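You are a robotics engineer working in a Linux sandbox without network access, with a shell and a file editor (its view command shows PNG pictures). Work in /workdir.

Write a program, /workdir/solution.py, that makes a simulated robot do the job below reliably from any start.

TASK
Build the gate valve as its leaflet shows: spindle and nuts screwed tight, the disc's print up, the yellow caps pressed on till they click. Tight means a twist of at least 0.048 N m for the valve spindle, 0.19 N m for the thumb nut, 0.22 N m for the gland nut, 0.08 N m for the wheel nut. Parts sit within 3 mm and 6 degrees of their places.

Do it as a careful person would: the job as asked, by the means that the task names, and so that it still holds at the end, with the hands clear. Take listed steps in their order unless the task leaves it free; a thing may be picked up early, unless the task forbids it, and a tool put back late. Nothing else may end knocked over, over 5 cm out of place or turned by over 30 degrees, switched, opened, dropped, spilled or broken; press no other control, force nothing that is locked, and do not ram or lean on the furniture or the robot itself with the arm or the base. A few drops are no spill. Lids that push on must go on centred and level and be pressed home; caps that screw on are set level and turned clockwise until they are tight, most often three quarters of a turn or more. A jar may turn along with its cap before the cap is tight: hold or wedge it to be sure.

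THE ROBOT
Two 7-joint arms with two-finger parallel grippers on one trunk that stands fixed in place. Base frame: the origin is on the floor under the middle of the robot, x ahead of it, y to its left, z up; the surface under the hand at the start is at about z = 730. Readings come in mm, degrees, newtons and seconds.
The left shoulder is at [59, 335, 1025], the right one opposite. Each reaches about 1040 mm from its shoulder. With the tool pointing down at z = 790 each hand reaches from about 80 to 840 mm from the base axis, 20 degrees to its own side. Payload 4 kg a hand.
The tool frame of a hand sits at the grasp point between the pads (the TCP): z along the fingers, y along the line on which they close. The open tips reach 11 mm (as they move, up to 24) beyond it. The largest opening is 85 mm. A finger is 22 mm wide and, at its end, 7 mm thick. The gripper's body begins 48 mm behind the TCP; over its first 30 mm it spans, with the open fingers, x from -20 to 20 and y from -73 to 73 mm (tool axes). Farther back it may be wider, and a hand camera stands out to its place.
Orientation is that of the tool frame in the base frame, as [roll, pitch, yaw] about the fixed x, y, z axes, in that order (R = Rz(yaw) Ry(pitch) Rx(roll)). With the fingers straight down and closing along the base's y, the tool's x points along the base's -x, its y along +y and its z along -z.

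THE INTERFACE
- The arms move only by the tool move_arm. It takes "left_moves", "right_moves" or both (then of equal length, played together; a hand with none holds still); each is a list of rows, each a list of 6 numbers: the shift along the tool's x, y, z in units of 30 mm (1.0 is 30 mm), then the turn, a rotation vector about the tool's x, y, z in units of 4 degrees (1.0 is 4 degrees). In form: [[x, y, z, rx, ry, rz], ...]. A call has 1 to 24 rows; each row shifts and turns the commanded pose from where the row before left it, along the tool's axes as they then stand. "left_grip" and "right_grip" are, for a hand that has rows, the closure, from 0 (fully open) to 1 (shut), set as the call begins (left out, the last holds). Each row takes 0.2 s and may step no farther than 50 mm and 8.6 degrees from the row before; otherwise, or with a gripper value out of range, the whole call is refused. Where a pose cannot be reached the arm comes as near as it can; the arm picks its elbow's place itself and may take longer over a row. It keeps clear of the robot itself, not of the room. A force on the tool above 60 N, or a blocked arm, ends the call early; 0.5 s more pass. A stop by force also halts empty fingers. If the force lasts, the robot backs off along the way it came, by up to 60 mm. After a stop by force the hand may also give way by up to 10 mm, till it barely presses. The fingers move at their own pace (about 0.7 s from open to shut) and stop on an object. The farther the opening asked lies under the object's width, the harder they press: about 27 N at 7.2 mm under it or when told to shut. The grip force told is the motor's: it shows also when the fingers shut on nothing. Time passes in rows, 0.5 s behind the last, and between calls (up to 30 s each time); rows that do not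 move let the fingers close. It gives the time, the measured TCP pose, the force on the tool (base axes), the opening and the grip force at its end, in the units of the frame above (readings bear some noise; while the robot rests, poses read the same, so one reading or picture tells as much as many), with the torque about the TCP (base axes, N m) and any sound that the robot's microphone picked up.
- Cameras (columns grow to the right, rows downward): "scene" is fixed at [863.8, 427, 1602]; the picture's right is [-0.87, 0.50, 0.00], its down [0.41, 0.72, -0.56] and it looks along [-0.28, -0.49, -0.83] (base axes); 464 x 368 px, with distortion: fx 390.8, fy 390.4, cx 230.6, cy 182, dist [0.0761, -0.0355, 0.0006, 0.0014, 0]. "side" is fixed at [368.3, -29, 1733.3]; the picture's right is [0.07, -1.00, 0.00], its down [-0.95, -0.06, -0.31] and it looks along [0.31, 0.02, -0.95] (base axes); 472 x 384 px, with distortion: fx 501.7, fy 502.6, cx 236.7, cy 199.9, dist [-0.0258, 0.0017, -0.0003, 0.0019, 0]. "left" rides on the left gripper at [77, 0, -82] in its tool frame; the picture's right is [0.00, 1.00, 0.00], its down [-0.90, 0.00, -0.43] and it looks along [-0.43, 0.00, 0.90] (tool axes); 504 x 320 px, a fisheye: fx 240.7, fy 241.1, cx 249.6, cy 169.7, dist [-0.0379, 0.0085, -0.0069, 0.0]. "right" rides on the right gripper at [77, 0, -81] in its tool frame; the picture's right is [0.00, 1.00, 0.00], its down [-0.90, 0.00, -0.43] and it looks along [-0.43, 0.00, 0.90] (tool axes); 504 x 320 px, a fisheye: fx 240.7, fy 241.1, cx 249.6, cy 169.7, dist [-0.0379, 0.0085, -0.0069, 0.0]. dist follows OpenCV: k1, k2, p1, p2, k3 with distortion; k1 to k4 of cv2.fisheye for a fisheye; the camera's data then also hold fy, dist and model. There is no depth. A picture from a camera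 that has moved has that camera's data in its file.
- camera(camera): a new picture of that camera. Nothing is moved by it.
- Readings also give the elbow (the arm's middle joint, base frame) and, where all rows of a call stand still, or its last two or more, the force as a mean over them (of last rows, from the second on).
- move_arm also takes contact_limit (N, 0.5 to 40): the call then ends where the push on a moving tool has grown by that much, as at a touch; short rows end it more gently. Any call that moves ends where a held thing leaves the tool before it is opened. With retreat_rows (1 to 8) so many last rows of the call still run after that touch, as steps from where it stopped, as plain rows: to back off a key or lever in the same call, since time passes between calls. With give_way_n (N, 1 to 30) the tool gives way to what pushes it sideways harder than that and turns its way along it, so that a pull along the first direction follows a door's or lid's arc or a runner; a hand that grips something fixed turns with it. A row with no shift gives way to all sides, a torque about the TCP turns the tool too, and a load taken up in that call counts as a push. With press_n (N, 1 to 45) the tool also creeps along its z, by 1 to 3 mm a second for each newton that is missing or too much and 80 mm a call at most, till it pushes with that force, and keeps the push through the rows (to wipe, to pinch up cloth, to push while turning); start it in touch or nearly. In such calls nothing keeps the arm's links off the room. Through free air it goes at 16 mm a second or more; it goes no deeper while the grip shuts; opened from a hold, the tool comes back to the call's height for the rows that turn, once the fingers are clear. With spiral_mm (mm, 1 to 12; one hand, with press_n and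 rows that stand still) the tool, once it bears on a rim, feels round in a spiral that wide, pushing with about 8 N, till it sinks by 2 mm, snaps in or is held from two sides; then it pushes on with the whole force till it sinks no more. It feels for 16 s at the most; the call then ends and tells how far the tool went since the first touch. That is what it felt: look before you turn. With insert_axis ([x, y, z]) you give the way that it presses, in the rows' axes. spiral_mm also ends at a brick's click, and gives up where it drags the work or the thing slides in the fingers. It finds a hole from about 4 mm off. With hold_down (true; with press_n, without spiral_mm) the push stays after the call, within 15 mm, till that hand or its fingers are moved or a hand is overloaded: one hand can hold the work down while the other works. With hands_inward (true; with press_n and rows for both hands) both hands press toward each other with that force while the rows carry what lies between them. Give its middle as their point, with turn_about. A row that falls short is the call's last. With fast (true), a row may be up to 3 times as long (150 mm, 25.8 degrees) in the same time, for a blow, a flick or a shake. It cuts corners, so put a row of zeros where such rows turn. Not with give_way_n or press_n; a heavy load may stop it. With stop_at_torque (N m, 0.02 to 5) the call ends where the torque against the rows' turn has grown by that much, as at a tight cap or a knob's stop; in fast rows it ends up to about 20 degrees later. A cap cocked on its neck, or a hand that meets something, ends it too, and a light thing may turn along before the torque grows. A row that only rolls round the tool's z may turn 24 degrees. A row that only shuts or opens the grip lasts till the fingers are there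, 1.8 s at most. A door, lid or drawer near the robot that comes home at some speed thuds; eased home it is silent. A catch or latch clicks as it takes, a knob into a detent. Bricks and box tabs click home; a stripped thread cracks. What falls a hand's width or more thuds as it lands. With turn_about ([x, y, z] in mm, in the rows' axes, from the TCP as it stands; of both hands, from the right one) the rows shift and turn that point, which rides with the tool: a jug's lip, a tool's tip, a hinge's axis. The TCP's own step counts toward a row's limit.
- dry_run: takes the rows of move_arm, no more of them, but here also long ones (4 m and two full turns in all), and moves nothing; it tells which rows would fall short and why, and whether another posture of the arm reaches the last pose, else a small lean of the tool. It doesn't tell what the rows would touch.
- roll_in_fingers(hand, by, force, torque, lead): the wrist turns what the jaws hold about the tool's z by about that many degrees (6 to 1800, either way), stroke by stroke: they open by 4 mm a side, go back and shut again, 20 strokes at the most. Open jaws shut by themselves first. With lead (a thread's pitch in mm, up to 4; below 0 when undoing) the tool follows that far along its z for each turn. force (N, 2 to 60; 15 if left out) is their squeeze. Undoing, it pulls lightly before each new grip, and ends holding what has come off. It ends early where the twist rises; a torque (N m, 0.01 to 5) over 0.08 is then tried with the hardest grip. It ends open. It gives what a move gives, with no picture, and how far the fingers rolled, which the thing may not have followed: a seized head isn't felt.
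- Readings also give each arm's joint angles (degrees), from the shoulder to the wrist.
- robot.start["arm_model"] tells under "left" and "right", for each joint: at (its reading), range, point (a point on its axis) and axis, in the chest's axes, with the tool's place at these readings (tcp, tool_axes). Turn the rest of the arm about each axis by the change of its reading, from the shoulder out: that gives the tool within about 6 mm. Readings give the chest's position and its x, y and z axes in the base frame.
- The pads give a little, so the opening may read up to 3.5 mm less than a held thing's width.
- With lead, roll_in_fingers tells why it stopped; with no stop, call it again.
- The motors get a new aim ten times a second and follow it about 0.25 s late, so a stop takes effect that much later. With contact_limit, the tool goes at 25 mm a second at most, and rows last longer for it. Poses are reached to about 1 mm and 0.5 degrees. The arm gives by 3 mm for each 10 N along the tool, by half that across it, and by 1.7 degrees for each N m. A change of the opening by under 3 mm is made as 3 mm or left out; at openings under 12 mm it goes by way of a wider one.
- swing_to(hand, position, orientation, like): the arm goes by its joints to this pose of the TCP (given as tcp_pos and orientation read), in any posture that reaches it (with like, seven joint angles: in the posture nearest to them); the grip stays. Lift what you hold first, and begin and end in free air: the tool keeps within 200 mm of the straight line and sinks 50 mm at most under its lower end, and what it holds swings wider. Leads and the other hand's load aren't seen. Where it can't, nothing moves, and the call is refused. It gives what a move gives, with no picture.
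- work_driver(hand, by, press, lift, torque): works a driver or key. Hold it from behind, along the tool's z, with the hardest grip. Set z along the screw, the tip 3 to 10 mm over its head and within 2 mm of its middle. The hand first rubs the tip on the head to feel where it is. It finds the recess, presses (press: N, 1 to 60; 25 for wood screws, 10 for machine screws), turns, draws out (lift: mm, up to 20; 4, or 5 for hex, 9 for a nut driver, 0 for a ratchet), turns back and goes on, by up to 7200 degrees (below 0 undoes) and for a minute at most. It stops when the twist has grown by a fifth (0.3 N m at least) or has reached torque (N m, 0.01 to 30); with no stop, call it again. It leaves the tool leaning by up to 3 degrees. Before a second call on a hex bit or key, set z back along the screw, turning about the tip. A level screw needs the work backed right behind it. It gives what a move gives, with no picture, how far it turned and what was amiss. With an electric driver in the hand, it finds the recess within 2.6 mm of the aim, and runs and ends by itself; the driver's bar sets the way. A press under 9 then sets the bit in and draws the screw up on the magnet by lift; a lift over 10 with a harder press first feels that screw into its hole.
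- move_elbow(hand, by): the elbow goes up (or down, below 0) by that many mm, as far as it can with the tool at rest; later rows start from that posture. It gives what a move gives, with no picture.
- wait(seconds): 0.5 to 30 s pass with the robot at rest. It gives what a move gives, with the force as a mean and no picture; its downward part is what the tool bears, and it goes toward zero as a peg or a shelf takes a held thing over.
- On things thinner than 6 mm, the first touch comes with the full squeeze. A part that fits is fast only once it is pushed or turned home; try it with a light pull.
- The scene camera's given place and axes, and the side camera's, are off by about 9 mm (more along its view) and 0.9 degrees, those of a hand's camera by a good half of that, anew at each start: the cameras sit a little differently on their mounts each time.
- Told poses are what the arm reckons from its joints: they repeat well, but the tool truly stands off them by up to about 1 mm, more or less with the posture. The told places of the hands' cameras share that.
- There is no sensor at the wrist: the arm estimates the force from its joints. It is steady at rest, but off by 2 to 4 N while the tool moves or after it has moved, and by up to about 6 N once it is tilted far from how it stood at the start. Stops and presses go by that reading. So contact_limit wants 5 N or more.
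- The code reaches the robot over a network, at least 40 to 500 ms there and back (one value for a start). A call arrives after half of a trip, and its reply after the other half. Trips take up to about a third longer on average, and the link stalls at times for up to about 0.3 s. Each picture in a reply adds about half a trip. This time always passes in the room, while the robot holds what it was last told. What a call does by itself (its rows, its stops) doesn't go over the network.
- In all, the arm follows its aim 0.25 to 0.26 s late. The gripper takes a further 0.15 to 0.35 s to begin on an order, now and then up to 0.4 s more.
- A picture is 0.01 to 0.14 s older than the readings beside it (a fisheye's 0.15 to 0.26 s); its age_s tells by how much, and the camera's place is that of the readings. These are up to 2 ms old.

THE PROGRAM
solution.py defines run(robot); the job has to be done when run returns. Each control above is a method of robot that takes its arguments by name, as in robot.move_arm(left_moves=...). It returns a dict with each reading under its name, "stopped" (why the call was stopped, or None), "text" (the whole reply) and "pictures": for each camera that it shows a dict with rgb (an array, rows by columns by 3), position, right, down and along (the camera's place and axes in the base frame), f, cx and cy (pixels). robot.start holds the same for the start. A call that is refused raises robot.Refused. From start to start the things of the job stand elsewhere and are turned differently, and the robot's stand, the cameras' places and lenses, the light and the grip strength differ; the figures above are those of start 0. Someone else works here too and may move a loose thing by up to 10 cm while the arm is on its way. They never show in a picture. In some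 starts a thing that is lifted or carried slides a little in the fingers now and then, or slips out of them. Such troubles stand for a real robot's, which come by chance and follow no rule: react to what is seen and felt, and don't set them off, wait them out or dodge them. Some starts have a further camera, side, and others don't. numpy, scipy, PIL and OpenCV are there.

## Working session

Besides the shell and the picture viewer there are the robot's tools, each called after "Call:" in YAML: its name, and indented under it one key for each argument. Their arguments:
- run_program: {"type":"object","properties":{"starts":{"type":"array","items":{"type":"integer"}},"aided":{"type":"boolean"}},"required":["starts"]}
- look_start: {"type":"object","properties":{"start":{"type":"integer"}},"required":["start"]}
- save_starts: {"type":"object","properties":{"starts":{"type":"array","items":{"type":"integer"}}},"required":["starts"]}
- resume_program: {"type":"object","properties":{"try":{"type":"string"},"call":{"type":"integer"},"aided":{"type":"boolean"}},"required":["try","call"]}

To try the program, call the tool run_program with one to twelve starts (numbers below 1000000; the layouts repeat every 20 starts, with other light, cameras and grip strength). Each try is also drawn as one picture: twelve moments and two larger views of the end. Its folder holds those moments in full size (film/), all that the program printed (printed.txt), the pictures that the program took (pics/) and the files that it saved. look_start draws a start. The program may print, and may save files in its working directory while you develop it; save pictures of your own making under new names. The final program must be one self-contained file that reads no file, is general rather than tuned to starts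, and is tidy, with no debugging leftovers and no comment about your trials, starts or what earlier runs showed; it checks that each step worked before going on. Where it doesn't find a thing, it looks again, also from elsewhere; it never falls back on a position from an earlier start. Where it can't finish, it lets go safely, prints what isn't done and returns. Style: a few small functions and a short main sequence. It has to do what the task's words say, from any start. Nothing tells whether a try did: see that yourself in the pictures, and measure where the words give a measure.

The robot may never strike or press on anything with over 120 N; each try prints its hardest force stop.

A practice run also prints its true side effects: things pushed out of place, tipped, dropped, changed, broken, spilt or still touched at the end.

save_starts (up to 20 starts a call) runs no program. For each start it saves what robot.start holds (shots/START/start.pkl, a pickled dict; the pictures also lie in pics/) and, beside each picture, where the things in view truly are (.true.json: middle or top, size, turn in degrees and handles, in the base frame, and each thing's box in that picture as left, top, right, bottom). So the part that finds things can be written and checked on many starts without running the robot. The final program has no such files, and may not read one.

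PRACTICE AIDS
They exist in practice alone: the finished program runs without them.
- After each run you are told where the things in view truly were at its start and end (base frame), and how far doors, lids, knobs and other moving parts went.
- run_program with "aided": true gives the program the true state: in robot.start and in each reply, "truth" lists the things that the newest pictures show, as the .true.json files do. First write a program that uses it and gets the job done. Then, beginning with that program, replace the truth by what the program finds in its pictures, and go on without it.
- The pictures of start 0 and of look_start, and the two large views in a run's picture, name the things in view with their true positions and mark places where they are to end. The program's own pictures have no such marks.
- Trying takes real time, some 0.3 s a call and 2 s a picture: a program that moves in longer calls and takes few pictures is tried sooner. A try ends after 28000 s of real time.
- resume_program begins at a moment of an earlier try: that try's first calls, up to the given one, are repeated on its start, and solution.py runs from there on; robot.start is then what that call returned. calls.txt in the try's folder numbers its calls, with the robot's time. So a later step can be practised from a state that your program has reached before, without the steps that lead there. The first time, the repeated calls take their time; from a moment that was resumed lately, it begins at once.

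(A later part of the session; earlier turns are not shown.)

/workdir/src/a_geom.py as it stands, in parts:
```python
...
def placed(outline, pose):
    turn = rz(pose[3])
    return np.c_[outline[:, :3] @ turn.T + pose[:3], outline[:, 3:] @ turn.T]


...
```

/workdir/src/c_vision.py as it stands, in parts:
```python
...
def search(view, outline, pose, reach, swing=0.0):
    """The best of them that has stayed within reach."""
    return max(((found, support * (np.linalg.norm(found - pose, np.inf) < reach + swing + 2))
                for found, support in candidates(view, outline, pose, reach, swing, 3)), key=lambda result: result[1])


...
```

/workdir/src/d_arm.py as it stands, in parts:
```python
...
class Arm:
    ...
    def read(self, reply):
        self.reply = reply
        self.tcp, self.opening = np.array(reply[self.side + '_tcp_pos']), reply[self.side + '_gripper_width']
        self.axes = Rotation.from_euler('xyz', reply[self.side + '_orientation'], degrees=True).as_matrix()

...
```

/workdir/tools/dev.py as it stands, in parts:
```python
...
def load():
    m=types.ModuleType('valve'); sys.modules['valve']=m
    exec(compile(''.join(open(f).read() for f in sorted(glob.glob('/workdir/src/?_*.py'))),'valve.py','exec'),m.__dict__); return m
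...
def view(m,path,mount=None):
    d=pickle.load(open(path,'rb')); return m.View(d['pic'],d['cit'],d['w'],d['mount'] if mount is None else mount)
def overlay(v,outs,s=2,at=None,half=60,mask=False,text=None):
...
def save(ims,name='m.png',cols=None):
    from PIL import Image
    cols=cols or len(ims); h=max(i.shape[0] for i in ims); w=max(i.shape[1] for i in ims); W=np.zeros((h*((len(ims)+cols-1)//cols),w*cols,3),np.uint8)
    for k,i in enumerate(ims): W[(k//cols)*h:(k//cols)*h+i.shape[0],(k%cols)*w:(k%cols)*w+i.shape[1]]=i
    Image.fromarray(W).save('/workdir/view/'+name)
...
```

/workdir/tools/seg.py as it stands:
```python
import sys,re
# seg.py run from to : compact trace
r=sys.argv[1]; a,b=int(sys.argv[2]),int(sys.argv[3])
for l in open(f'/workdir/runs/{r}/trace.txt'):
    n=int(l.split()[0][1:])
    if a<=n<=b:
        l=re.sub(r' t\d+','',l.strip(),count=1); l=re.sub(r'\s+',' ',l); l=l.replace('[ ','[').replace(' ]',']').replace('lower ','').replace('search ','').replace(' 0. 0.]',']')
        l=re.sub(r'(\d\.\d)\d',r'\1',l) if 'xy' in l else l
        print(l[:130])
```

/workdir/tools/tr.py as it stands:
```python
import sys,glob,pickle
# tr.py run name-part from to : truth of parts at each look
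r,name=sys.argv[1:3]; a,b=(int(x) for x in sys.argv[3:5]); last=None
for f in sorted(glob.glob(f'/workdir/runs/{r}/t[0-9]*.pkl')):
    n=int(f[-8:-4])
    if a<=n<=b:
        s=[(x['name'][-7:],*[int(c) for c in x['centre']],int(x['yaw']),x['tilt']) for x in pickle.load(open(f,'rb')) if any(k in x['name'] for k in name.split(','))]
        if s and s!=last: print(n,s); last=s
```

```bash
cd /workdir; python3 tools/seg.py 038_start60 66 130 | cut -c1-100;  python3 tools/seg.py 038_start60 215 520 | awk '!/ease_in/ || (c++%5==0)' | cut -c1-100; python3 tools/tr.py 038_start60 gasket,"valve bonnet",spindle,thrust 150 520 | cut -c1-220 | head -40
```

```text
#66 descend z750.0 (+2.0) xy[0.2 -0.5] F[1.9 5.2 2.6]
#69 check_seat v69 d[-0.17 1.02] s0.98
#69 ==== 1 spindle
#73 take_aim v73 d[-0.17 0.32] s0.96
#78 approach v78 d[-0.41 -0.24] s1.00
#83 fetch spindle w7.2 h-6 point[-57.52 0. 85.53] later0
#84 PRINT the spindle has slid in the fingers; trying again
#90 put_back z766.5 (+19.5) xy[1.1 -0.7] F[1.9 -0.7 2.6] STOP
#96 take_aim v96 d[-0.22 0.3] s1.00
#101 approach v101 d[-1. -0.45] s0.89
#106 fetch spindle w9.9 h-6 point[-57.59 -0. 85.72] later0
#113 descend z819.4 (+0.4) xy[0.3 0.2] F[2.5 -1.1 -0.5]
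#114 descend z814.5 (+2.5) xy[0.3 0.0] F[1.8 -0.9 3.2]
#216 fetch thrust washer w21.3 h-20 point[-6.51 -0. 21.31] later-27
#218 fit v218 d[-0.35 -0.71] s0.83
#224 descend z919.1 (+0.1) xy[-1. 0.0] F[1.6 1.8 1.3]
#225 descend z857.4 (-0.6) xy[-0.6 0.7] F[3.2 1.1 0.8]
#228 check_seat v228 d[-1.66 0.62] s0.79
#228 ==== 4 bonnet
#241 take_aim v241 d[0.85 -3.26] s0.39
#245 take_aim v245 d[-2.19 -1.65] s0.43
#247 bright_spot v247 d[-1.6 2.4] c80
#251 find bonnet [619.26 32.89 730. 13.9]
#256 approach v256 d[-0.37 0.01 0. 0.32] s0.87
#261 fetch bonnet w25.5 h-13 point[-42.59 0. 65.32] later-27
#263 fit v263 d[1.6 -1.64] s0.69
#263 see_in_hand v263 d[2.95 -1.68 0. -1.54] s0.98
#263 fit v263 d[0.07 -0.51 -1.38 -0.14] s0.95
#269 descend z919.1 (+0.1) xy[-0.0 0.1] F[2.4 0.8 -6.]
#270 descend z900.9 (+0.4) xy[0.4 0.3] F[2.6 -0.5 -3.4]
#272 descend z892.8 (+0.3) xy[-0.2 -0.3] F[2.6 -0.9 -4.3]
#273 descend z851.0 (+2.0) xy[0.6 -0.6] F[2.1 -0.8 -1.8]
#276 ease_in z851.0 (+4.5) xy[0.7 -0.4] F[0.9 -0.3 4.3]
#291 ease_in z848.4 (+1.8) xy[0.4 0.3] F[1.4 -0.4 -2.7]
#306 ease_in z848.8 (+2.2) xy[0.7 -0.2] F[1.7 -0.8 -2.5]
#321 ease_in z848.8 (+2.3) xy[0.5 0.4] F[1.9 0.5 -1.5]
#336 ease_in z849.9 (+3.3) xy[0.7 -0.9] F[2. 1.7 -3.1]
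#339 PRINT the bonnet does not go on; trying again
#344 put_back z731.8 (+2.8) xy[-0.3 -0.1] F[1.2 0.8 -1.8]
#359 take_aim v359 d[-0.98 0.64] s0.85
#361 bright_spot v361 d[-0.6 -1.] c63
#366 approach v366 d[-2.84 0.32 0. -10.47] s0.86
#371 fetch bonnet w25.5 h-23 point[-42.19 0. 65.55] later-27
#373 fit v373 d[0.99 -1.48] s0.67
#373 see_in_hand v373 d[3.04 -1.55 0. -2.18] s0.93
#373 fit v373 d[0.14 -0.68 -1.79 -0.27] s1.00
#379 descend z918.4 (-0.6) xy[0.3 -0.3] F[3.8 -0.3 -4.3]
#380 descend z900.5 (+0.0) xy[0.5 0.0] F[2.6 0.2 -3.9]
#382 descend z892.8 (+0.3) xy[-0.3 -0.9] F[4. 0.6 -3.2]
#383 descend z849.0 (+0.0) xy[-0.6 0.3] F[1.2 0.3 -3.4]
#386 descend z848.8 (+7.8) xy[1.3 -0.4] F[1. 1.5 1.7] STOP
#400 ease_in z848.8 (+4.5) xy[0.6 0.3] F[2.2 1.7 5.1]
#417 ease_in z848.7 (+4.4) xy[0.8 -0.1] F[2. 2. 0.7]
#434 ease_in z849.0 (+4.7) xy[1.5 -2.6] F[1.7 -1.2 1.8]
#451 ease_in z849.2 (+4.9) xy[1.0 -0.7] F[1.3 0.7 4.1]
#461 PRINT the bonnet does not go on; trying again
#466 put_back z731.7 (+2.7) xy[-0.2 0.1] F[2.2 1. -1.4]
#481 take_aim v481 d[-0.96 0.54] s0.87
#483 bright_spot v483 d[-0.8 -0.6] c62
#488 approach v488 d[-4.51 1.66 0. -9.31] s0.82
#493 fetch bonnet w25.5 h-33 point[-41.47 0. 64.17] later-27
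#495 fit v495 d[1.01 -1.72] s0.67
#495 see_in_hand v495 d[2.71 -1.77 0. -1.83] s0.98
#495 fit v495 d[0.18 -0.61 -1.66 -0.23] s0.98
#501 descend z918.9 (-0.1) xy[-0.1 -0.0] F[2.3 0.7 -3.7]
#502 descend z900.3 (-0.2) xy[0.4 -0.6] F[1.5 -1.6 -4.4]
#504 descend z892.3 (-0.2) xy[0.5 0.3] F[3.7 0.6 -1.9]
#505 descend z849.2 (+0.2) xy[-0.6 -0.5] F[1.5 0.2 -4.6]
#507 descend z840.5 (-0.5) xy[0.7 0.0] F[3.9 -0.2 -4.2]
#508 descend z812.3 (+3.8) xy[1.9 -0.8] F[3.8 0.4 0.4]
#511 check_seat v511 d[-1.31 0.96 0. 0.29] s0.99
#511 ==== 5 washer 1
#518 bright_spot v518 d[-0.8 0.] c94
171 [(' washer', 724, 163, 757, -96, 0), (' gasket', 571, 238, 758, -96, 0), (' bonnet', 621, 33, 762, -76, 0), ('spindle', 739, -20, 865, -97, 1)]
183 [(' washer', 724, 163, 757, -96, 0), (' gasket', 704, -19, 989, -93, 3), (' bonnet', 621, 33, 762, -76, 0), ('spindle', 739, -20, 865, -97, 1)]
193 [(' washer', 724, 163, 757, -96, 0), (' gasket', 741, -23, 831, -91, 19), (' bonnet', 621, 33, 762, -76, 0), ('spindle', 739, -20, 865, -97, 1)]
206 [(' washer', 724, 163, 757, -96, 0), (' gasket', 741, -23, 831, -91, 19), (' bonnet', 621, 33, 762, -76, 0), ('spindle', 738, -20, 865, -96, 1)]
218 [(' washer', 701, -21, 987, -102, 1), (' gasket', 741, -23, 831, -91, 19), (' bonnet', 621, 33, 762, -76, 0), ('spindle', 738, -20, 865, -96, 1)]
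228 [(' washer', 739, -20, 835, -103, 1), (' gasket', 741, -23, 831, -91, 19), (' bonnet', 621, 33, 762, -76, 0), ('spindle', 738, -20, 865, -96, 1)]
241 [(' washer', 739, -20, 835, -102, 1), (' gasket', 741, -23, 831, -91, 19), (' bonnet', 621, 33, 762, -76, 0), ('spindle', 738, -20, 865, -95, 1)]
263 [(' washer', 739, -20, 835, -102, 1), (' gasket', 741, -23, 831, -91, 19), (' bonnet', 704, -21, 1017, -91, 4), ('spindle', 738, -20, 865, -95, 1)]
359 [(' washer', 740, -20, 836, -103, 1), (' gasket', 740, -20, 809, -90, 0), (' bonnet', 618, 34, 762, -86, 0), ('spindle', 740, -20, 865, -96, 1)]
373 [(' washer', 740, -20, 836, -103, 1), (' gasket', 740, -20, 809, -90, 0), (' bonnet', 706, -22, 1017, -92, 4), ('spindle', 740, -20, 865, -96, 1)]
481 [(' washer', 740, -20, 836, -103, 1), (' gasket', 740, -20, 809, -90, 0), (' bonnet', 613, 35, 762, -95, 0), ('spindle', 740, -20, 865, -96, 1)]
495 [(' washer', 740, -20, 836, -103, 1), (' gasket', 740, -20, 809, -90, 0), (' bonnet', 705, -22, 1016, -92, 4), ('spindle', 740, -20, 865, -96, 1)]
511 [(' washer', 739, -20, 835, -103, 1), (' gasket', 740, -20, 809, -90, 0), (' bonnet', 739, -20, 843, -90, 0), ('spindle', 739, -20, 865, -96, 1)]
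```

```bash
cd /workdir; for r in runs/037_start* runs/038_start*; do echo "-- $r"; awk '/==== 2 gasket/{f=1;next} /==== 3/{f=0} f' $r/trace.txt | sed -E 's/ t[0-9]+//; s/\s+/ /g; s/\[ /[/g; s/ \]/]/g; s/lower //; s/search //' | grep -v approach | cut -c1-90; done 2>/dev/null | head -190
```

```text
-- runs/037_start44
#145 take_aim v145 d[-0.11 1.2 0. 0.] s0.71
#155 fetch gasket w58.0 h-98 point[-7.34 0. 16.59] later-90
#159 see_in_hand v159 d[-0.95 0.22 0. -0.27] s0.79
#162 descend z841.3 (+0.3) xy[-0.27 0.22] F[0.1 -1.6 -0.4]
#163 descend z836.0 (+0.0) xy[0.14 0.12] F[-0.1 -1.5 -0.6]
#166 check_seat v166 d[-0.34 1.47 0. -0.48] s0.86
-- runs/037_start45
#220 take_aim v220 d[0.28 0.59 0. 0.] s0.87
#230 fetch gasket w58.1 h60 point[-6.7 0. 15.96] later-90
#234 see_in_hand v234 d[-0.13 -0.67 0. 0.05] s0.88
#237 descend z840.8 (-0.2) xy[0. -0.35] F[2.5 0.1 1.3]
#238 descend z836.1 (+0.1) xy[0. -0.65] F[1.1 0.1 2.4]
#241 check_seat v241 d[0.25 0.65 0. 0.29] s0.85
-- runs/037_start46
#161 take_aim v161 d[-0.95 0.04 0. 0.] s0.89
#171 fetch gasket w58.0 h-99 point[-7.3 -0. 16.12] later-90
#175 see_in_hand v175 d[-0.28 0.14 0. 0.25] s0.91
#178 descend z841.2 (+0.2) xy[0.42 -0.19] F[0.8 0.4 -1.5]
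#179 descend z835.7 (-0.3) xy[0.53 -0.09] F[0.7 0.5 -1.1]
#182 check_seat v182 d[-0.25 -0.8 0. 0.64] s0.65
-- runs/037_start47
#145 take_aim v145 d[-2.06 1.55 0. 0.] s0.82
#155 fetch gasket w58.1 h-89 point[-6.41 0. 16.05] later-90
#159 see_in_hand v159 d[0.01 -0.11 0. 0.36] s0.80
#162 descend z840.8 (-0.2) xy[-0.56 -0.59] F[0.4 1.3 1.6]
#163 descend z836.1 (+0.1) xy[-0.16 -0.49] F[0.2 1.8 2.2]
#166 check_seat v166 d[-2.12 0.99 0. 0.36] s0.91
-- runs/037_start48
#145 take_aim v145 d[-1.19 -0.75 0. 0.] s0.84
#155 fetch gasket w58.0 h-76 point[-6.86 0. 16.21] later-90
#159 see_in_hand v159 d[0.13 -1.01 0. 0.22] s0.90
#162 descend z840.9 (-0.1) xy[-0.06 0.05] F[-2.2 -1.5 -0.1]
#163 descend z836.1 (+0.1) xy[-0.16 -0.05] F[-2.2 -3.5 0.4]
#166 check_seat v166 d[-1.94 -0.78 0. -0.62] s0.79
-- runs/037_start49
#145 take_aim v145 d[0.39 -0.4 0. 0.] s0.85
#155 fetch gasket w58.0 h-86 point[-6.91 0. 15.79] later-90
#159 see_in_hand v159 d[-0.54 0.19 0. 0.21] s0.95
#162 descend z841.1 (+0.1) xy[-0.06 0.44] F[-1.5 -1.4 -1.6]
#163 descend z836.8 (+0.8) xy[-0.06 0.54] F[-0.6 -1.3 1.]
#166 check_seat v166 d[0.62 -0.98 0. -0.28] s0.87
-- runs/037_start50
#145 take_aim v145 d[-0.51 0.78 0. 0.] s0.88
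#155 fetch gasket w58.1 h-73 point[-7.49 0. 16.22] later-90
#159 see_in_hand v159 d[-5.45 3.23 0. -3.64] s0.30
#162 descend z847.9 (+6.9) xy[1.18 0.34] F[-1. -1. 6.7]
#165 ease_in z847.9 (+4.5) xy[0.7 -0.66] F[0.3 -0.7 3.3]
#168 ease_in z847.9 (+4.5) xy[0.58 -0.42] F[-0.9 -1.2 3.6]
#171 ease_in z847.8 (+4.4) xy[0.4 -0.42] F[-0.9 -1.6 4.9]
#174 ease_in z847.7 (+4.3) xy[0.5 -0.72] F[-1. -0.9 5.2]
#177 ease_in z848.1 (+4.7) xy[0.79 -0.46] F[0.8 -0.8 4.9]
#180 ease_in z847.8 (+4.4) xy[0.87 -0.7] F[-1.2 -0.8 4.9]
#183 ease_in z847.8 (+4.4) xy[0.64 -0.4] F[-0.7 -0.1 4.7]
#186 ease_in z847.8 (+4.4) xy[0.58 -0.19] F[-1.1 -0.6 4.3]
#189 ease_in z848.0 (+4.6) xy[0.24 0.45] F[-1. -0.6 3.4]
#192 ease_in z847.6 (+4.2) xy[0.57 -0.23] F[-0.5 -0.2 4.5]
#195 ease_in z847.8 (+4.4) xy[0.37 -0.19] F[-0.7 -0.8 3.8]
#198 ease_in z847.8 (+4.4) xy[0.64 -0.47] F[0.2 -1. 3.2]
#201 ease_in z847.7 (+4.3) xy[0.91 -0.15] F[-0.2 -0.9 3.6]
#204 ease_in z847.9 (+4.5) xy[0.67 -0.29] F[-0.1 -1. 4.3]
#207 ease_in z847.8 (+4.4) xy[0.89 -0.21] F[0.8 -1.6 3.7]
#210 ease_in z848.0 (+4.6) xy[0.54 -0.01] F[-0.5 -1.4 4.]
#210 PRINT the gasket does not go on; trying again
#215 put_back z757.2 (+1.2) xy[0.7 0.03] F[-0.4 -2. 0.]
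#221 take_aim v221 d[-0.28 0.69 0. 0.] s0.86
#231 fetch gasket w58.1 h-84 point[-6.58 0. 16.16] later-90
#235 see_in_hand v235 d[-0.67 0.17 0. -0.07] s0.96
#238 descend z840.5 (-0.5) xy[-0.09 0.14] F[-0.1 -1.8 -0.4]
#239 descend z835.4 (-0.6) xy[-0.29 0.24] F[0.4 -2.7 -0.7]
#242 check_seat v242 d[-0.79 0.73 0. 0.28] s0.88
-- runs/037_start51
#145 take_aim v145 d[-0.09 1.85 0. 0.] s0.84
#155 fetch gasket w58.0 h-94 point[-6.64 -0. 16.25] later-90
#159 see_in_hand v159 d[-0.46 0.18 0. -0.6] s0.79
#162 descend z841.3 (+0.3) xy[-0.19 -0.28] F[0.5 -1.3 -0.8]
#163 descend z836.1 (+0.1) xy[-0.29 -0.38] F[-0.5 -1. -0.2]
#166 check_seat v166 d[-0.67 1.19 0. 0.34] s0.92
-- runs/038_start54
#146 take_aim v146 d[-1.45 0.27 0. 0.] s0.87
#156 fetch gasket w58.0 h-85 point[-6.78 -0. 16.27] later-90
#158 fit v158 d[-1.35 0.14 0. 0.] s0.82
#158 see_in_hand v158 d[-0.92 0.1 0. -0.68] s0.75
#158 fit v158 d[-0.46 -0.19 -1.32 0.4] s0.83
#164 descend z840.8 (-0.2) xy[-0.22 -0.35] F[-0.1 -2.9 1.8]
#165 descend z835.7 (-0.3) xy[0.28 0.05] F[0.5 -1.7 1.4]
#168 check_seat v168 d[-1.7 -0.66 0. 0.23] s0.95
-- runs/038_start55
#146 take_aim v146 d[0.55 0.01 0. 0.] s0.80
#156 fetch gasket w58.0 h-92 point[-7.04 0. 16.7] later-90
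#158 fit v158 d[-0.4 -0.23 0. 0.] s0.84
#158 see_in_hand v158 d[-0.3 -0.19 0. -0.22] s0.84
#158 fit v158 d[-0.03 -0.07 -0.19 0.07] s0.84
#164 descend z841.5 (+0.5) xy[0.18 0.2] F[-0.2 -1.7 2.5]
#165 descend z835.7 (-0.3) xy[-0.01 0.33] F[-0.1 -1.8 1.]
#168 check_seat v168 d[0.58 0.21 0. 0.41] s0.76
-- runs/038_start56
-- runs/038_start57
#146 take_aim v146 d[-1.03 0.17 0. 0.] s0.87
#156 fetch gasket w58.0 h-109 point[-7.33 0. 17.] later-90
#158 fit v158 d[-0.89 0.55 0. 0.] s0.84
#158 see_in_hand v158 d[-0.91 0.54 0. 0.06] s0.84
#158 fit v158 d[-0.08 0.3 0.52 0.1] s0.85
#164 descend z841.9 (+0.9) xy[0.48 -0.04] F[-1.1 -0.7 0.9]
#165 descend z835.7 (-0.3) xy[0.18 -0.27] F[-0.1 -0.6 1.6]
#168 check_seat v168 d[-0.27 -0.16 0. 0.4] s0.85
-- runs/038_start58
#146 take_aim v146 d[-0.22 0.78 0. 0.] s0.83
#156 fetch gasket w58.0 h-108 point[-6.69 0. 16.47] later-90
#158 fit v158 d[-0.26 -1.27 0. 0.] s0.80
#158 see_in_hand v158 d[-0.04 -1.24 0. -0.41] s0.83
#158 fit v158 d[-0.1 -0.07 -0.32 0.11] s0.86
#164 descend z841.7 (+0.7) xy[0.04 -0.1] F[-1.5 0.6 1.]
#165 descend z835.6 (-0.4) xy[0.12 -0.1] F[-1.2 1. 0.9]
#168 check_seat v168 d[0.01 0.83 0. -0.42] s0.91
-- runs/038_start59
-- runs/038_start60
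#171 take_aim v171 d[-0.17 0.94 0. 0.] s0.86
#181 fetch gasket w58.1 h-96 point[-6.93 0. 16.93] later-90
#183 fit v183 d[-1.43 2.02 0. 0.] s0.46
#183 see_in_hand v183 d[-1.41 1.91 0. -3.2] s0.76
#183 fit v183 d[-0.02 -0.07 0.44 -0.12] s0.81
#189 descend z840.8 (-0.2) xy[-0.09 -0.22] F[1.3 -1.6 0.2]
#190 descend z835.6 (-0.4) xy[-0.39 -0.02] F[2.7 -2.8 0.9]
#193 check_seat v193 d[3.69 0.16 0. -4.56] s0.47
-- runs/038_start61
#146 take_aim v146 d[-0.26 1.61 0. 0.] s0.82
#156 fetch gasket w58.0 h-84 point[-7.2 0. 17.07] later-90
#158 fit v158 d[-0.67 0.1 0. 0.] s0.84
#158 see_in_hand v158 d[-0.57 0.05 0. -0.35] s0.86
#158 fit v158 d[0.01 -0. 0.21 -0.02] s0.87
#164 descend z841.0 (+0.0) xy[0.22 -0.34] F[1.7 1.1 0.4]
#165 descend z835.9 (-0.1) xy[0.12 -0.24] F[2.2 0.7 0.9]
#168 check_seat v168 d[-0.76 0.48 0. -0.] s0.90
-- runs/038_start62
#235 take_aim v235 d[-1.32 2.05 0. 0.] s0.79
#245 fetch gasket w57.9 h-95 point[-7.1 0. 15.75] later-90
#247 fit v247 d[-0.48 -0.86 0. 0.] s0.84
#247 see_in_hand v247 d[-0.19 -0.78 0. -0.57] s0.85
#247 fit v247 d[-0.12 -0.09 -0.07 0.2] s0.81
#253 descend z846.4 (+5.4) xy[0.36 -1.] F[0.9 -1.5 7.1]
#256 ease_in z846.7 (+4.8) xy[0.51 -1.02] F[1. -0.3 8.1]
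#259 ease_in z842.9 (+1.0) xy[0.39 -2.17] F[2.7 -3.9 4.3]
#260 descend z841.2 (+0.2) xy[0.42 -2.47] F[2.7 -3.4 4.1]
#261 descend z836.7 (+0.7) xy[0.19 -2.37] F[2.5 -4.4 5.]
#264 check_seat v264 d[3.65 4.29 0. 3.68] s0.38
-- runs/038_start63
#155 take_aim v155 d[-0.8 1.73 0. 0.] s0.89
#165 fetch gasket w58.1 h-90 point[-7.71 0. 16.06] later-90
#167 fit v167 d[-0.04 -0.43 0. 0.] s0.81
#167 see_in_hand v167 d[-0.22 -0.39 0. 0.25] s0.80
#167 fit v167 d[0.04 0. -0.78 -0.11] s0.81
#173 descend z841.6 (+0.6) xy[-0.04 -0.59] F[1.4 0.1 2.1]
#174 descend z836.6 (+0.6) xy[-0.04 -0.92] F[0.4 1. 1.5]
#177 check_seat v177 d[-0.49 1.2 0. 0.14] s0.87
-- runs/038_start64
#146 take_aim v146 d[-0.13 0.26 0. 0.] s0.79
#156 fetch gasket w58.1 h-98 point[-7.53 0. 16.32] later-90
#158 fit v158 d[0.19 -0.7 0. 0.] s0.16
#158 see_in_hand v158 d[-0.87 3.56 0. 8.02] s0.87
#158 fit v158 d[-0.1 -0.15 -0.34 0.19] s0.84
#165 descend z845.5 (+4.5) xy[-0.1 -0.33] F[-2.9 2. 7.6]
#168 ease_in z841.0 (-0.0) xy[-0.49 -0.04] F[-1.5 3. 5.4]
#169 descend z841.1 (+0.1) xy[-0.39 -0.17] F[-1.8 3.5 4.7]
#170 descend z836.2 (+0.2) xy[-0.49 0.23] F[-0.5 -0.1 5.2]
#173 check_seat v173 d[5.13 -0.15 0. -5.38] s0.44
-- runs/038_start65
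#146 take_aim v146 d[-1.5 1.05 0. 0.] s0.86
#156 fetch gasket w57.9 h60 point[-7.07 0. 16.42] later-90
#158 fit v158 d[-0.84 0.07 0. 0.] s0.84
#158 see_in_hand v158 d[-0.71 0.19 0. -0.31] s0.89
#158 fit v158 d[-0.1 -0.19 -0.5 0.14] s0.89
#164 descend z841.4 (+0.4) xy[0.02 -0.42] F[0.6 0.4 0.4]
#165 descend z835.7 (-0.3) xy[0.14 -0.12] F[1.2 0. 0.]
#168 check_seat v168 d[-1.35 0.27 0. -0.87] s0.67
```

```bash
cd /workdir; for r in runs/038_start*; do echo "-- $r $(grep -m1 -o "left_grip': 1.0.* w [0-9.]* g [0-9.]*" $r/log.txt | grep -o 'g [0-9.]*$')"; awk '/==== 4 bonnet/{f=1;next} /==== 5/{f=0} f' $r/trace.txt | sed -E 's/ t[0-9]+//; s/\s+/ /g; s/\[ /[/g; s/ \]/]/g; s/lower //; s/search //' | grep -E "fetch| fit|approach" | cut -c1-70 | tr '\n' '|'; echo; done; grep -h "fetch spindle" runs/03[78]*/trace.txt | cut -c1-70 | awk '{print $5}' | tr '\n' ' '; sed -n 80,92p runs/038_start60/log.txt | cut -c1-170
```

```text
-- runs/038_start54 g 26.1
#227 approach v227 d[-0.31 -0.09 0. 0.47] s0.96|#232 fetch bonnet w25.5 h-15 point[-41.7 0. 64.87] later-27|#234 fit v234 d[-0. -1.14 0. 0.] s0.86|#234 fit v234 d[-0. 0.03 0.08 -0.] s0.86|
-- runs/038_start55 g 23.0
#227 approach v227 d[-0.67 -0.08 0. 0.12] s0.83|#232 fetch bonnet w25.5 h-32 point[-41.62 -0. 65.43] later-27|#234 fit v234 d[0.46 -0.52 0. 0.] s0.95|#234 fit v234 d[0.02 0.09 0.23 -0.05] s0.95|
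-- runs/038_start56 g 35.6

-- runs/038_start57 g 38.7
#227 approach v227 d[0.14 -0.6 0. 0.08] s0.86|#232 fetch bonnet w25.7 h-22 point[-42.59 0. 65.58] later-27|#234 fit v234 d[-0.14 -1.37 0. 0.] s0.98|#234 fit v234 d[0.18 0.32 0.88 -0.23] s0.95|
-- runs/038_start58 g 25.8
#227 approach v227 d[-0.38 0.39 0. 0.15] s0.86|#232 fetch bonnet w25.5 h-15 point[-41.32 -0. 65.83] later-27|#234 fit v234 d[0.15 0.18 0. 0.] s0.90|#234 fit v234 d[-0.02 -0. -0.02 0.03] s0.90|
-- runs/038_start59 g 21.5

-- runs/038_start60 g 22.3
#256 approach v256 d[-0.37 0.01 0. 0.32] s0.87|#261 fetch bonnet w25.5 h-13 point[-42.59 0. 65.32] later-27|#263 fit v263 d[1.6 -1.64 0. 0.] s0.69|#263 fit v263 d[0.07 -0.51 -1.38 -0.14] s0.95|#366 approach v366 d[-2.84 0.32 0. -10.47] s0.86|#371 fetch bonnet w25.5 h-23 point[-42.19 0. 65.55] later-27|#373 fit v373 d[0.99 -1.48 0. 0.] s0.67|#373 fit v373 d[0.14 -0.68 -1.79 -0.27] s1.00|#488 approach v488 d[-4.51 1.66 0. -9.31] s0.82|#493 fetch bonnet w25.5 h-33 point[-41.47 0. 64.17] later-27|#495 fit v495 d[1.01 -1.72 0. 0.] s0.67|#495 fit v495 d[0.18 -0.61 -1.66 -0.23] s0.98|
-- runs/038_start61 g 25.8
#227 approach v227 d[0.02 0.1 0. 0.24] s0.93|#232 fetch bonnet w25.5 h-40 point[-41.72 -0. 65.23] later-27|#234 fit v234 d[0.74 -1.18 0. 0.] s0.60|#234 fit v234 d[-0.02 -0. 0.01 0.02] s0.90|
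-- runs/038_start62 g 39.4
#327 approach v327 d[-0.23 0.34 0. 0.3] s0.86|#332 fetch bonnet w25.6 h-16 point[-42.76 0. 65.45] later-27|#334 fit v334 d[0.58 -0.29 0. 0.] s0.90|#334 fit v334 d[0.01 0.02 0.08 -0.01] s0.90|
-- runs/038_start63 g 38.0
#236 approach v236 d[-0.68 -0.08 0. 0.48] s0.86|#241 fetch bonnet w25.7 h-24 point[-41.21 0. 65.9] later-27|#243 fit v243 d[0.37 -0.51 0. 0.] s0.86|#243 fit v243 d[-0.02 0.45 1.3 0.02] s0.88|
-- runs/038_start64 g 41.1
#232 approach v232 d[-1.02 0.06 0. 0.07] s0.89|#237 fetch bonnet w25.5 h-32 point[-41.59 0. 65.87] later-27|#239 fit v239 d[0.15 -1.32 0. 0.] s0.90|#239 fit v239 d[-0.01 -0.02 -0.06 0.01] s0.93|#345 approach v345 d[-0.35 1.04 0. -5.95] s0.94|#350 fetch bonnet w25.5 h-38 point[-41.39 0. 65.74] later-27|#352 fit v352 d[-0.48 -0.57 0. 0.] s0.95|#352 fit v352 d[0.02 0.05 0.13 -0.02] s0.95|
-- runs/038_start65 g 40.6
#227 approach v227 d[-0.34 0.2 0. 0.2] s0.79|#232 fetch bonnet w25.6 h-27 point[-41.54 -0. 64.73] later-27|#234 fit v234 d[0.32 -1.2 0. 0.] s0.98|#234 fit v234 d[0.09 0.45 1.3 -0.07] s1.00|
w10.0 w7.2 w10.1 w10.0 w10.0 w10.0 w9.9 w10.1 w10.0 w9.9 w9.9 w10.0 w10.0 w10.1 w7.2 w9.9 w10.1 w9.9 w10.0 w10.1 w9.9 80 t166.6 move_arm left 12 {'contact_limit': 12} p 720.8 216.1 855.7 o -179.9 -38.1 -6.3 F 3.5 -1.6 0.5 T 0.02 0.49 -0.10 w 23.2 g 0.0 q 15 41 6 99 -11 2 5
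81 t168.2 move_arm left 3 {'contact_limit': 9} p 720.9 216.3 850.8 o -179.9 -38.1 -6.3 F 4.8 1.0 0.4 T -0.03 0.59 -0.05 w 23.2 g 0.0 q 15 42 6 99 -11 1 5
82 t169.7 move_arm left 1 {'left_grip': 1.0} p 720.9 216.2 850.8 o -179.9 -38.1 -6.3 F 4.8 1.0 0.4 T -0.01 0.58 -0.04 w 9.9 g 22.9 q 15 42 6 99 -11 1 5
83 t172.4 move_arm left 9 {} p 721.3 216.1 886.6 o -179.9 -38.1 -6.3 F 1.9 2.0 -0.9 T -0.13 0.24 -0.19 w 7.2 g 22.9 q 16 38 8 98 -11 6 5
84 t176.3 move_arm left 11 {} p 696.1 -20.4 1087.6 o -179.9 -37.9 -0.2 F 1.8 -0.8 0.7 T 0.09 0.42 -0.03 w 6.8 g 22.9 q 50 38 26 59 5 54 -36
85 t177.6 move_arm left 1 {} p 696.1 -20.0 1087.7 o -179.9 -37.9 -0.2 F 1.8 -1.5 1.0 T 0.24 0.43 -0.03 w 6.8 g 22.6 q 50 38 26 59 5 54 -36
86 t180.5 move_arm left 6 {} p 721.1 214.5 1086.3 o 179.8 -38.1 -6.1 F 2.2 -0.1 0.3 T -0.04 0.48 -0.08 w 6.8 g 23.0 q 19 25 13 80 -6 38 -0
87 t182.7 swing_to left 0 {} p 720.8 216.2 1088.0 o 179.7 -38.1 -6.1 F 2.0 -0.6 1.3 T 0.20 0.52 -0.07 w 6.8 g 22.8 q 15 24 6 80 -1 38 -3
88 t184.8 move_arm left 6 {} p 720.6 216.8 891.0 o 179.7 -38.1 -6.1 F 1.6 0.1 1.7 T -0.04 0.36 -0.07 w 6.8 g 22.8 q 14 38 5 98 -2 7 -4
89 t189.3 move_arm left 21 {'contact_limit': 9} p 721.7 216.0 869.4 o 180.0 -38.4 -6.3 F 2.2 -0.2 1.3 T 0.12 0.25 -0.07 w 6.8 g 22.9 q 14 40 5 98 -2 3 -4 stopped in row 1
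90 t191.3 move_arm left 10 {'contact_limit': 9} p 721.0 215.9 869.2 o 179.7 -38.7 -6.1 F 1.9 -0.7 2.6 T 0.25 0.25 0.08 w 6.8 g 23.4 q 14 40 5 99 -2 3 -4 stopped in row 6 
91 t192.9 move_arm left 1 {'left_grip': 0.74} p 721.1 215.8 869.2 o -179.9 -38.0 -6.3 F 1.5 -1.7 1.7 T 0.24 0.36 0.17 w 22.4 g 0.1 q 14 40 5 98 -2 4 -4
92 t194.4 move_arm left 3 {} p 720.4 215.6 1004.4 o -179.9 -37.9 -6.4 F 3.1 -0.1 1.1 T 0.09 0.55 0.03 w 22.4 g 0.1 q 15 29 6 89 -1 25 -4
```

```bash
cd /workdir; cat > tools/slides.py <<'E'
import sys,glob,re,pickle,numpy as np
for r in sorted(glob.glob('/workdir/runs/'+sys.argv[1]+'*')):
    out=[]; name=None; first=False
    for l in open(r+'/trace.txt'):
        w=l.split()
        if w[2]=='fetch': name=l.split('fetch ')[1].split(' w')[0]; first=True
        elif w[2]=='fit' and first:
            first=False; d=[float(x) for x in re.search(r'd\[(.*?)\]',l).group(1).split()]; s=float(w[-1][1:])
            if np.hypot(*d[:2])>1.6 or s<0.7: out.append(f'{name} {d[0]:.1f},{d[1]:.1f} s{s}')
    print(r[-2:],' | '.join(out))
E
python3 tools/slides.py 038
```

```text
54 wedge -0.2,-0.6 s0.35 | thrust -1.3,-1.2 s0.89 | packing ring 1 -0.1,-1.2 s0.59 | packing ring 2 -0.7,-0.6 s0.67 | packing ring 3 0.3,-1.0 s0.61
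55 packing ring 2 -0.3,-0.1 s0.68 | handwheel 0.2,-0.4 s0.6
56 
57 washer 1 -0.5,-0.7 s0.68 | packing ring 1 -0.1,-0.9 s0.65 | packing ring 2 -0.5,-0.8 s0.62 | packing ring 3 0.0,-1.0 s0.62
58 packing ring 1 -0.4,0.1 s0.65 | packing ring 2 -0.1,0.3 s0.62 | packing ring 3 0.1,0.0 s0.65
59 
60 gasket -1.4,2.0 s0.46 | bonnet 1.6,-1.6 s0.69 | bonnet 1.0,-1.5 s0.67 | bonnet 1.0,-1.7 s0.67 | packing ring 2 -0.7,-1.1 s0.6 | packing ring 3 -0.3,-1.1 s0.52
61 bonnet 0.7,-1.2 s0.6 | packing ring 1 -0.2,-0.2 s0.62 | packing ring 3 0.5,-0.6 s0.67
62 packing ring 1 -0.4,-0.1 s0.61 | packing ring 2 0.2,-0.3 s0.56 | packing ring 3 -0.0,-0.1 s0.52
63 packing ring 2 0.2,-0.7 s0.59
64 gasket 0.2,-0.7 s0.16 | thumb nut 2 0.5,-1.6 s0.79
65 packing ring 1 -0.6,-0.9 s0.58 | packing ring 2 -0.4,-0.9 s0.55 | packing ring 3 -0.4,-0.2 s0.64
```

```bash
cd /workdir; cat > /tmp/sp.py <<'E'
import sys; sys.path.insert(0,'/workdir/tools')
import dev,re,glob,pickle,numpy as np; m=dev.load()
ims=[]
for r in sorted(glob.glob('/workdir/runs/038_*')):
    t=open(r+'/trace.txt').read().split('==== 1 spindle')[1]
    n,s=re.search(r'approach v(\d+) .* s(\S+)',t).groups(); v=dev.view(m,f'{r}/v{int(n):04d}.pkl')
    _,arms=pickle.load(open(r+'/ck01.pkl','rb')); p=arms['left'].parts[1]
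    ims.append(dev.overlay(v,[m.placed(p.outline,p.pose)[::2]],4,p.pose[:3]+28*m.UP,32,text=r[-2:]+' '+s))
dev.save(ims,'m.png',6)
E
python3 /tmp/sp.py
```

```text
(no output)
```

View /workdir/view/m.png

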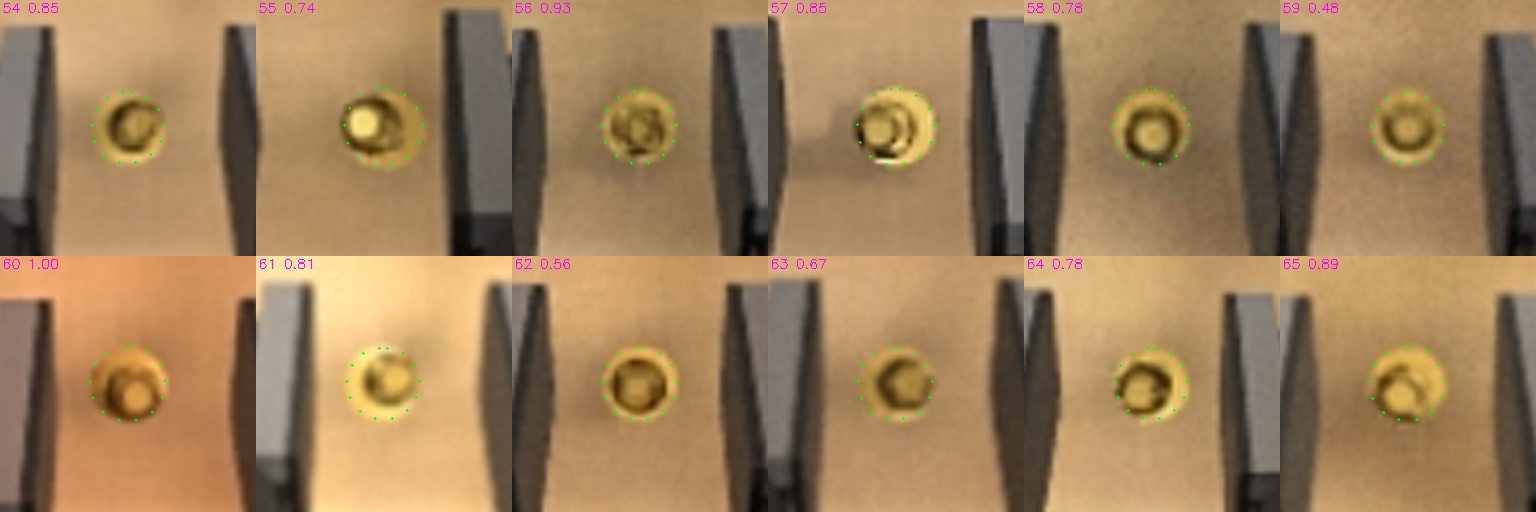

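```bash
cd /workdir; grep -n "slipped" runs/037_start46/trace.txt | head -3; n=$(grep -m1 "slipped" runs/037_start46/trace.txt | sed -E 's/#([0-9]+).*/\1/'); awk -v n=$n '$1>=n-4 && $1<=n+1' runs/037_start46/log.txt | cut -c1-260; echo; awk '$1>=79 && $1<=83' runs/038_start56/log.txt | cut -c1-300; echo; awk '$1>=844 && $1<=847' runs/038_start62/log.txt | cut -c1-300; grep -h "heard" runs/03[78]*/log.txt | sed -E 's/.*heard/heard/' | sort | uniq -c; python3 tools/tr.py 038_start56 spindle 70 100
```

```text
18:#80 t135 PRINT the spindle slipped out of the fingers; trying again
125:#669 t1545 PRINT the packing ring 2 slipped out of the fingers; trying again
76 t126.9 move_arm left 1 {} p 754.2 244.4 901.3 o 179.9 -38.1 -33.9 F 0.4 -1.2 1.4 T 0.20 0.54 0.12 w 23.2 g 0.1 q -16 46 -25 84 -12 23 47
77 t129.9 move_arm left 12 {'contact_limit': 12} p 753.7 244.1 855.7 o 179.9 -38.1 -33.9 F -0.6 -1.1 -0.4 T 0.02 0.17 0.12 w 23.2 g 0.0 q -17 50 -26 86 -12 17 49
78 t131.1 move_arm left 3 {'contact_limit': 9} p 753.5 244.1 851.1 o 179.9 -38.1 -33.9 F -0.2 -0.3 0.0 T 0.09 0.24 0.31 w 23.2 g 0.0 q -17 50 -26 86 -12 16 50
79 t132.3 move_arm left 1 {'left_grip': 1.0} p 753.5 244.2 851.3 o 179.9 -38.1 -33.9 F -0.2 -0.3 0.3 T 0.08 0.23 0.32 w 10.0 g 25.7 q -17 50 -26 86 -12 16 50
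80 t134.7 move_arm left 9 {} p 754.6 243.8 887.1 o 180.0 -38.0 -34.0 F -1.2 0.2 -1.6 T -0.20 0.08 -0.06 w 5.6 g 24.2 q -16 47 -25 84 -12 21 48
81 t136.0 move_arm left 1 {'left_grip': 0.74} p 754.7 243.8 887.2 o 180.0 -38.0 -34.0 F -1.2 0.0 -0.8 T -0.21 0.08 -0.05 w 22.0 g 0.0 q -16 47 -25 84 -12 21 48

79 t141.2 move_arm left 3 {'contact_limit': 9} p 764.4 244.5 851.5 o 179.7 -38.0 -17.1 F -0.9 -0.9 0.6 T 0.24 -0.08 -0.13 w 23.2 g 0.1 q -3 46 -9 89 -21 9 36
80 t142.6 move_arm left 1 {'left_grip': 1.0} p 764.5 244.4 851.4 o 179.7 -38.0 -17.1 F -0.9 -0.9 0.5 T 0.22 -0.09 -0.14 w 10.0 g 35.9 q -3 46 -9 89 -21 9 36
81 t145.2 move_arm left 10 {} p 764.0 243.6 887.0 o 179.7 -38.0 -17.1 F -0.8 -0.1 -2.4 T 0.12 -0.11 -0.39 w 10.0 g 35.7 q -1 43 -7 88 -21 14 34
82 t146.6 move_arm left 11 {} p 763.5 243.2 1029.2 o 179.7 -38.0 -17.2 F -0.9 -0.6 -0.2 T 0.24 0.08 -0.19 w 0.0 g 27.7 q 4 33 1 77 -17 34 25 stopped in row 4 (left hand): the held thing left the tool; the commanded pose is now the measured one
83 t148.1 move_arm left 1 {'left_grip': 0.74} p 763.7 243.0 1029.4 o 179.7 -38.0 -17.1 F -0.9 -1.1 -0.1 T 0.29 0.06 -0.14 w 22.1 g 0.0 q 4 33 1 77 -17 34 25

844 t1691.3 move_arm right 3 {'contact_limit': 9} p 559.0 -269.5 780.9 o 179.9 -37.8 20.2 F 4.0 0.2 0.1 T 0.16 0.48 0.24 w 48.0 g 0.1 q -31 52 -43 130 -26 -32 59
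845 t1692.9 move_arm right 1 {'right_grip': 1.0} p 559.0 -269.4 781.0 o -179.8 -38.1 20.0 F 5.9 -0.5 -0.4 T 0.28 0.51 0.32 w 33.3 g 40.0 q -32 53 -43 130 -26 -32 59
846 t1694.6 move_arm right 4 {} p 559.6 -269.3 795.4 o -179.7 -38.1 20.0 F 3.6 -0.7 0.6 T 0.07 0.52 0.38 w 0.0 g 29.8 q -32 50 -43 130 -27 -30 59 stopped in row 4 (right hand): the held thing left the tool; the commanded pose is now the measured one
847 t1695.7 move_arm right 1 {'right_grip': 0.74} p 559.5 -269.2 795.3 o -179.7 -38.1 20.0 F 3.8 -0.7 0.7 T 0.08 0.54 0.37 w 22.1 g 0.1 q -32 50 -43 130 -27 -30 59
     34 heard: snap
      1 heard: thud
      1 heard: thud stopped in row 10 (left hand): the held thing left the tool; the commanded pose is now the measured one
      1 heard: thud stopped in row 6 (left hand): the held thing left the tool; the commanded pose is now the measured one
71 [('spindle', 772, 241, 807, -108, 0)]
88 [('spindle', 761, 206, 770, 118, 101)]
```

```bash
cd /workdir; awk '$1>=665 && $1<=670' runs/037_start46/log.txt | cut -c1-300; grep -l "thud" runs/0*/log.txt; grep -h -B3 "thud" runs/038*/log.txt runs/037_start50/log.txt | cut -c1-250; grep -c "left the tool" runs/0*/log.txt | grep -v ":0"
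```

```text
665 t1539.0 move_arm left 7 {'contact_limit': 12} p 677.0 260.0 781.4 o -179.9 -38.1 -20.1 F -2.8 -0.4 -0.6 T -0.06 -0.26 0.22 w 30.8 g 0.2 q -16 51 -26 108 -19 -12 46
666 t1540.1 move_arm left 3 {'contact_limit': 9} p 677.1 259.5 776.9 o -179.8 -38.2 -20.1 F -2.1 -0.4 0.8 T 0.23 0.11 0.09 w 30.8 g 0.2 q -16 51 -26 108 -18 -13 46
667 t1541.5 move_arm left 1 {'left_grip': 1.0} p 677.1 259.6 776.9 o -179.8 -38.1 -20.1 F -2.1 -0.4 0.8 T 0.24 0.11 0.09 w 17.6 g 26.1 q -16 51 -26 108 -18 -13 46
668 t1542.9 move_arm left 4 {} p 677.0 259.3 791.2 o -179.8 -38.2 -20.1 F -1.8 -1.1 -0.1 T 0.36 -0.02 0.07 w 17.6 g 26.3 q -16 49 -25 108 -19 -11 45
669 t1545.4 move_arm left 12 {} p 708.5 98.3 1007.6 o 179.8 -37.7 -24.1 F 0.2 -1.4 0.2 T 0.17 0.31 0.24 w 0.0 g 21.1 q 19 31 2 84 -11 28 14 heard: thud stopped in row 10 (left hand): the held thing left the tool; the commanded pose is now the measured one
670 t1547.0 move_arm left 1 {'left_grip': 0.74} p 708.6 98.3 1007.5 o 179.9 -37.8 -24.1 F 0.6 -0.7 0.5 T 0.01 0.20 0.13 w 22.0 g 0.0 q 19 31 2 84 -11 28 14
runs/020_start0/log.txt
runs/037_start46/log.txt
runs/037_start50/log.txt
913 t2118.8 move_arm left 3 {'contact_limit': 9} p 697.1 210.2 776.8 o 179.7 -38.1 -19.8 F 0.9 -0.3 -1.2 T -0.15 -0.02 0.18 w 30.8 g 0.0 q -5 51 -18 103 -13 -10 32
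914 t2120.4 move_arm left 1 {'left_grip': 1.0} p 697.2 210.6 776.9 o 179.7 -38.1 -19.8 F 1.6 0.6 -1.4 T -0.14 -0.04 0.15 w 17.6 g 24.8 q -5 51 -18 103 -13 -10 32
915 t2122.0 move_arm left 4 {} p 698.1 210.5 790.8 o 179.7 -38.1 -19.8 F 1.5 -1.8 -3.2 T -0.05 -0.01 0.03 w 17.6 g 24.9 q -5 49 -17 103 -13 -8 31
916 t2123.8 move_arm left 11 {} p 698.3 207.3 1006.2 o 179.6 -38.0 -19.7 F 1.6 -1.4 -2.1 T -0.03 0.13 0.19 w 0.0 g 20.4 q 5 27 -3 92 -16 25 25 heard: thud stopped in row 6 (left hand): the held thing left the tool; the commanded pose is now the measu
917 t2125.2 move_arm left 1 {'left_grip': 0.74} p 698.3 207.2 1006.6 o 179.7 -38.1 -19.8 F 1.5 -0.9 -1.7 T -0.08 0.16 0.10 w 21.8 g 0.1 q 5 26 -3 92 -16 25 25 heard: thud
runs/035_start30/log.txt:1
runs/037_start46/log.txt:1
runs/037_start50/log.txt:1
runs/038_start56/log.txt:1
runs/038_start62/log.txt:1
```

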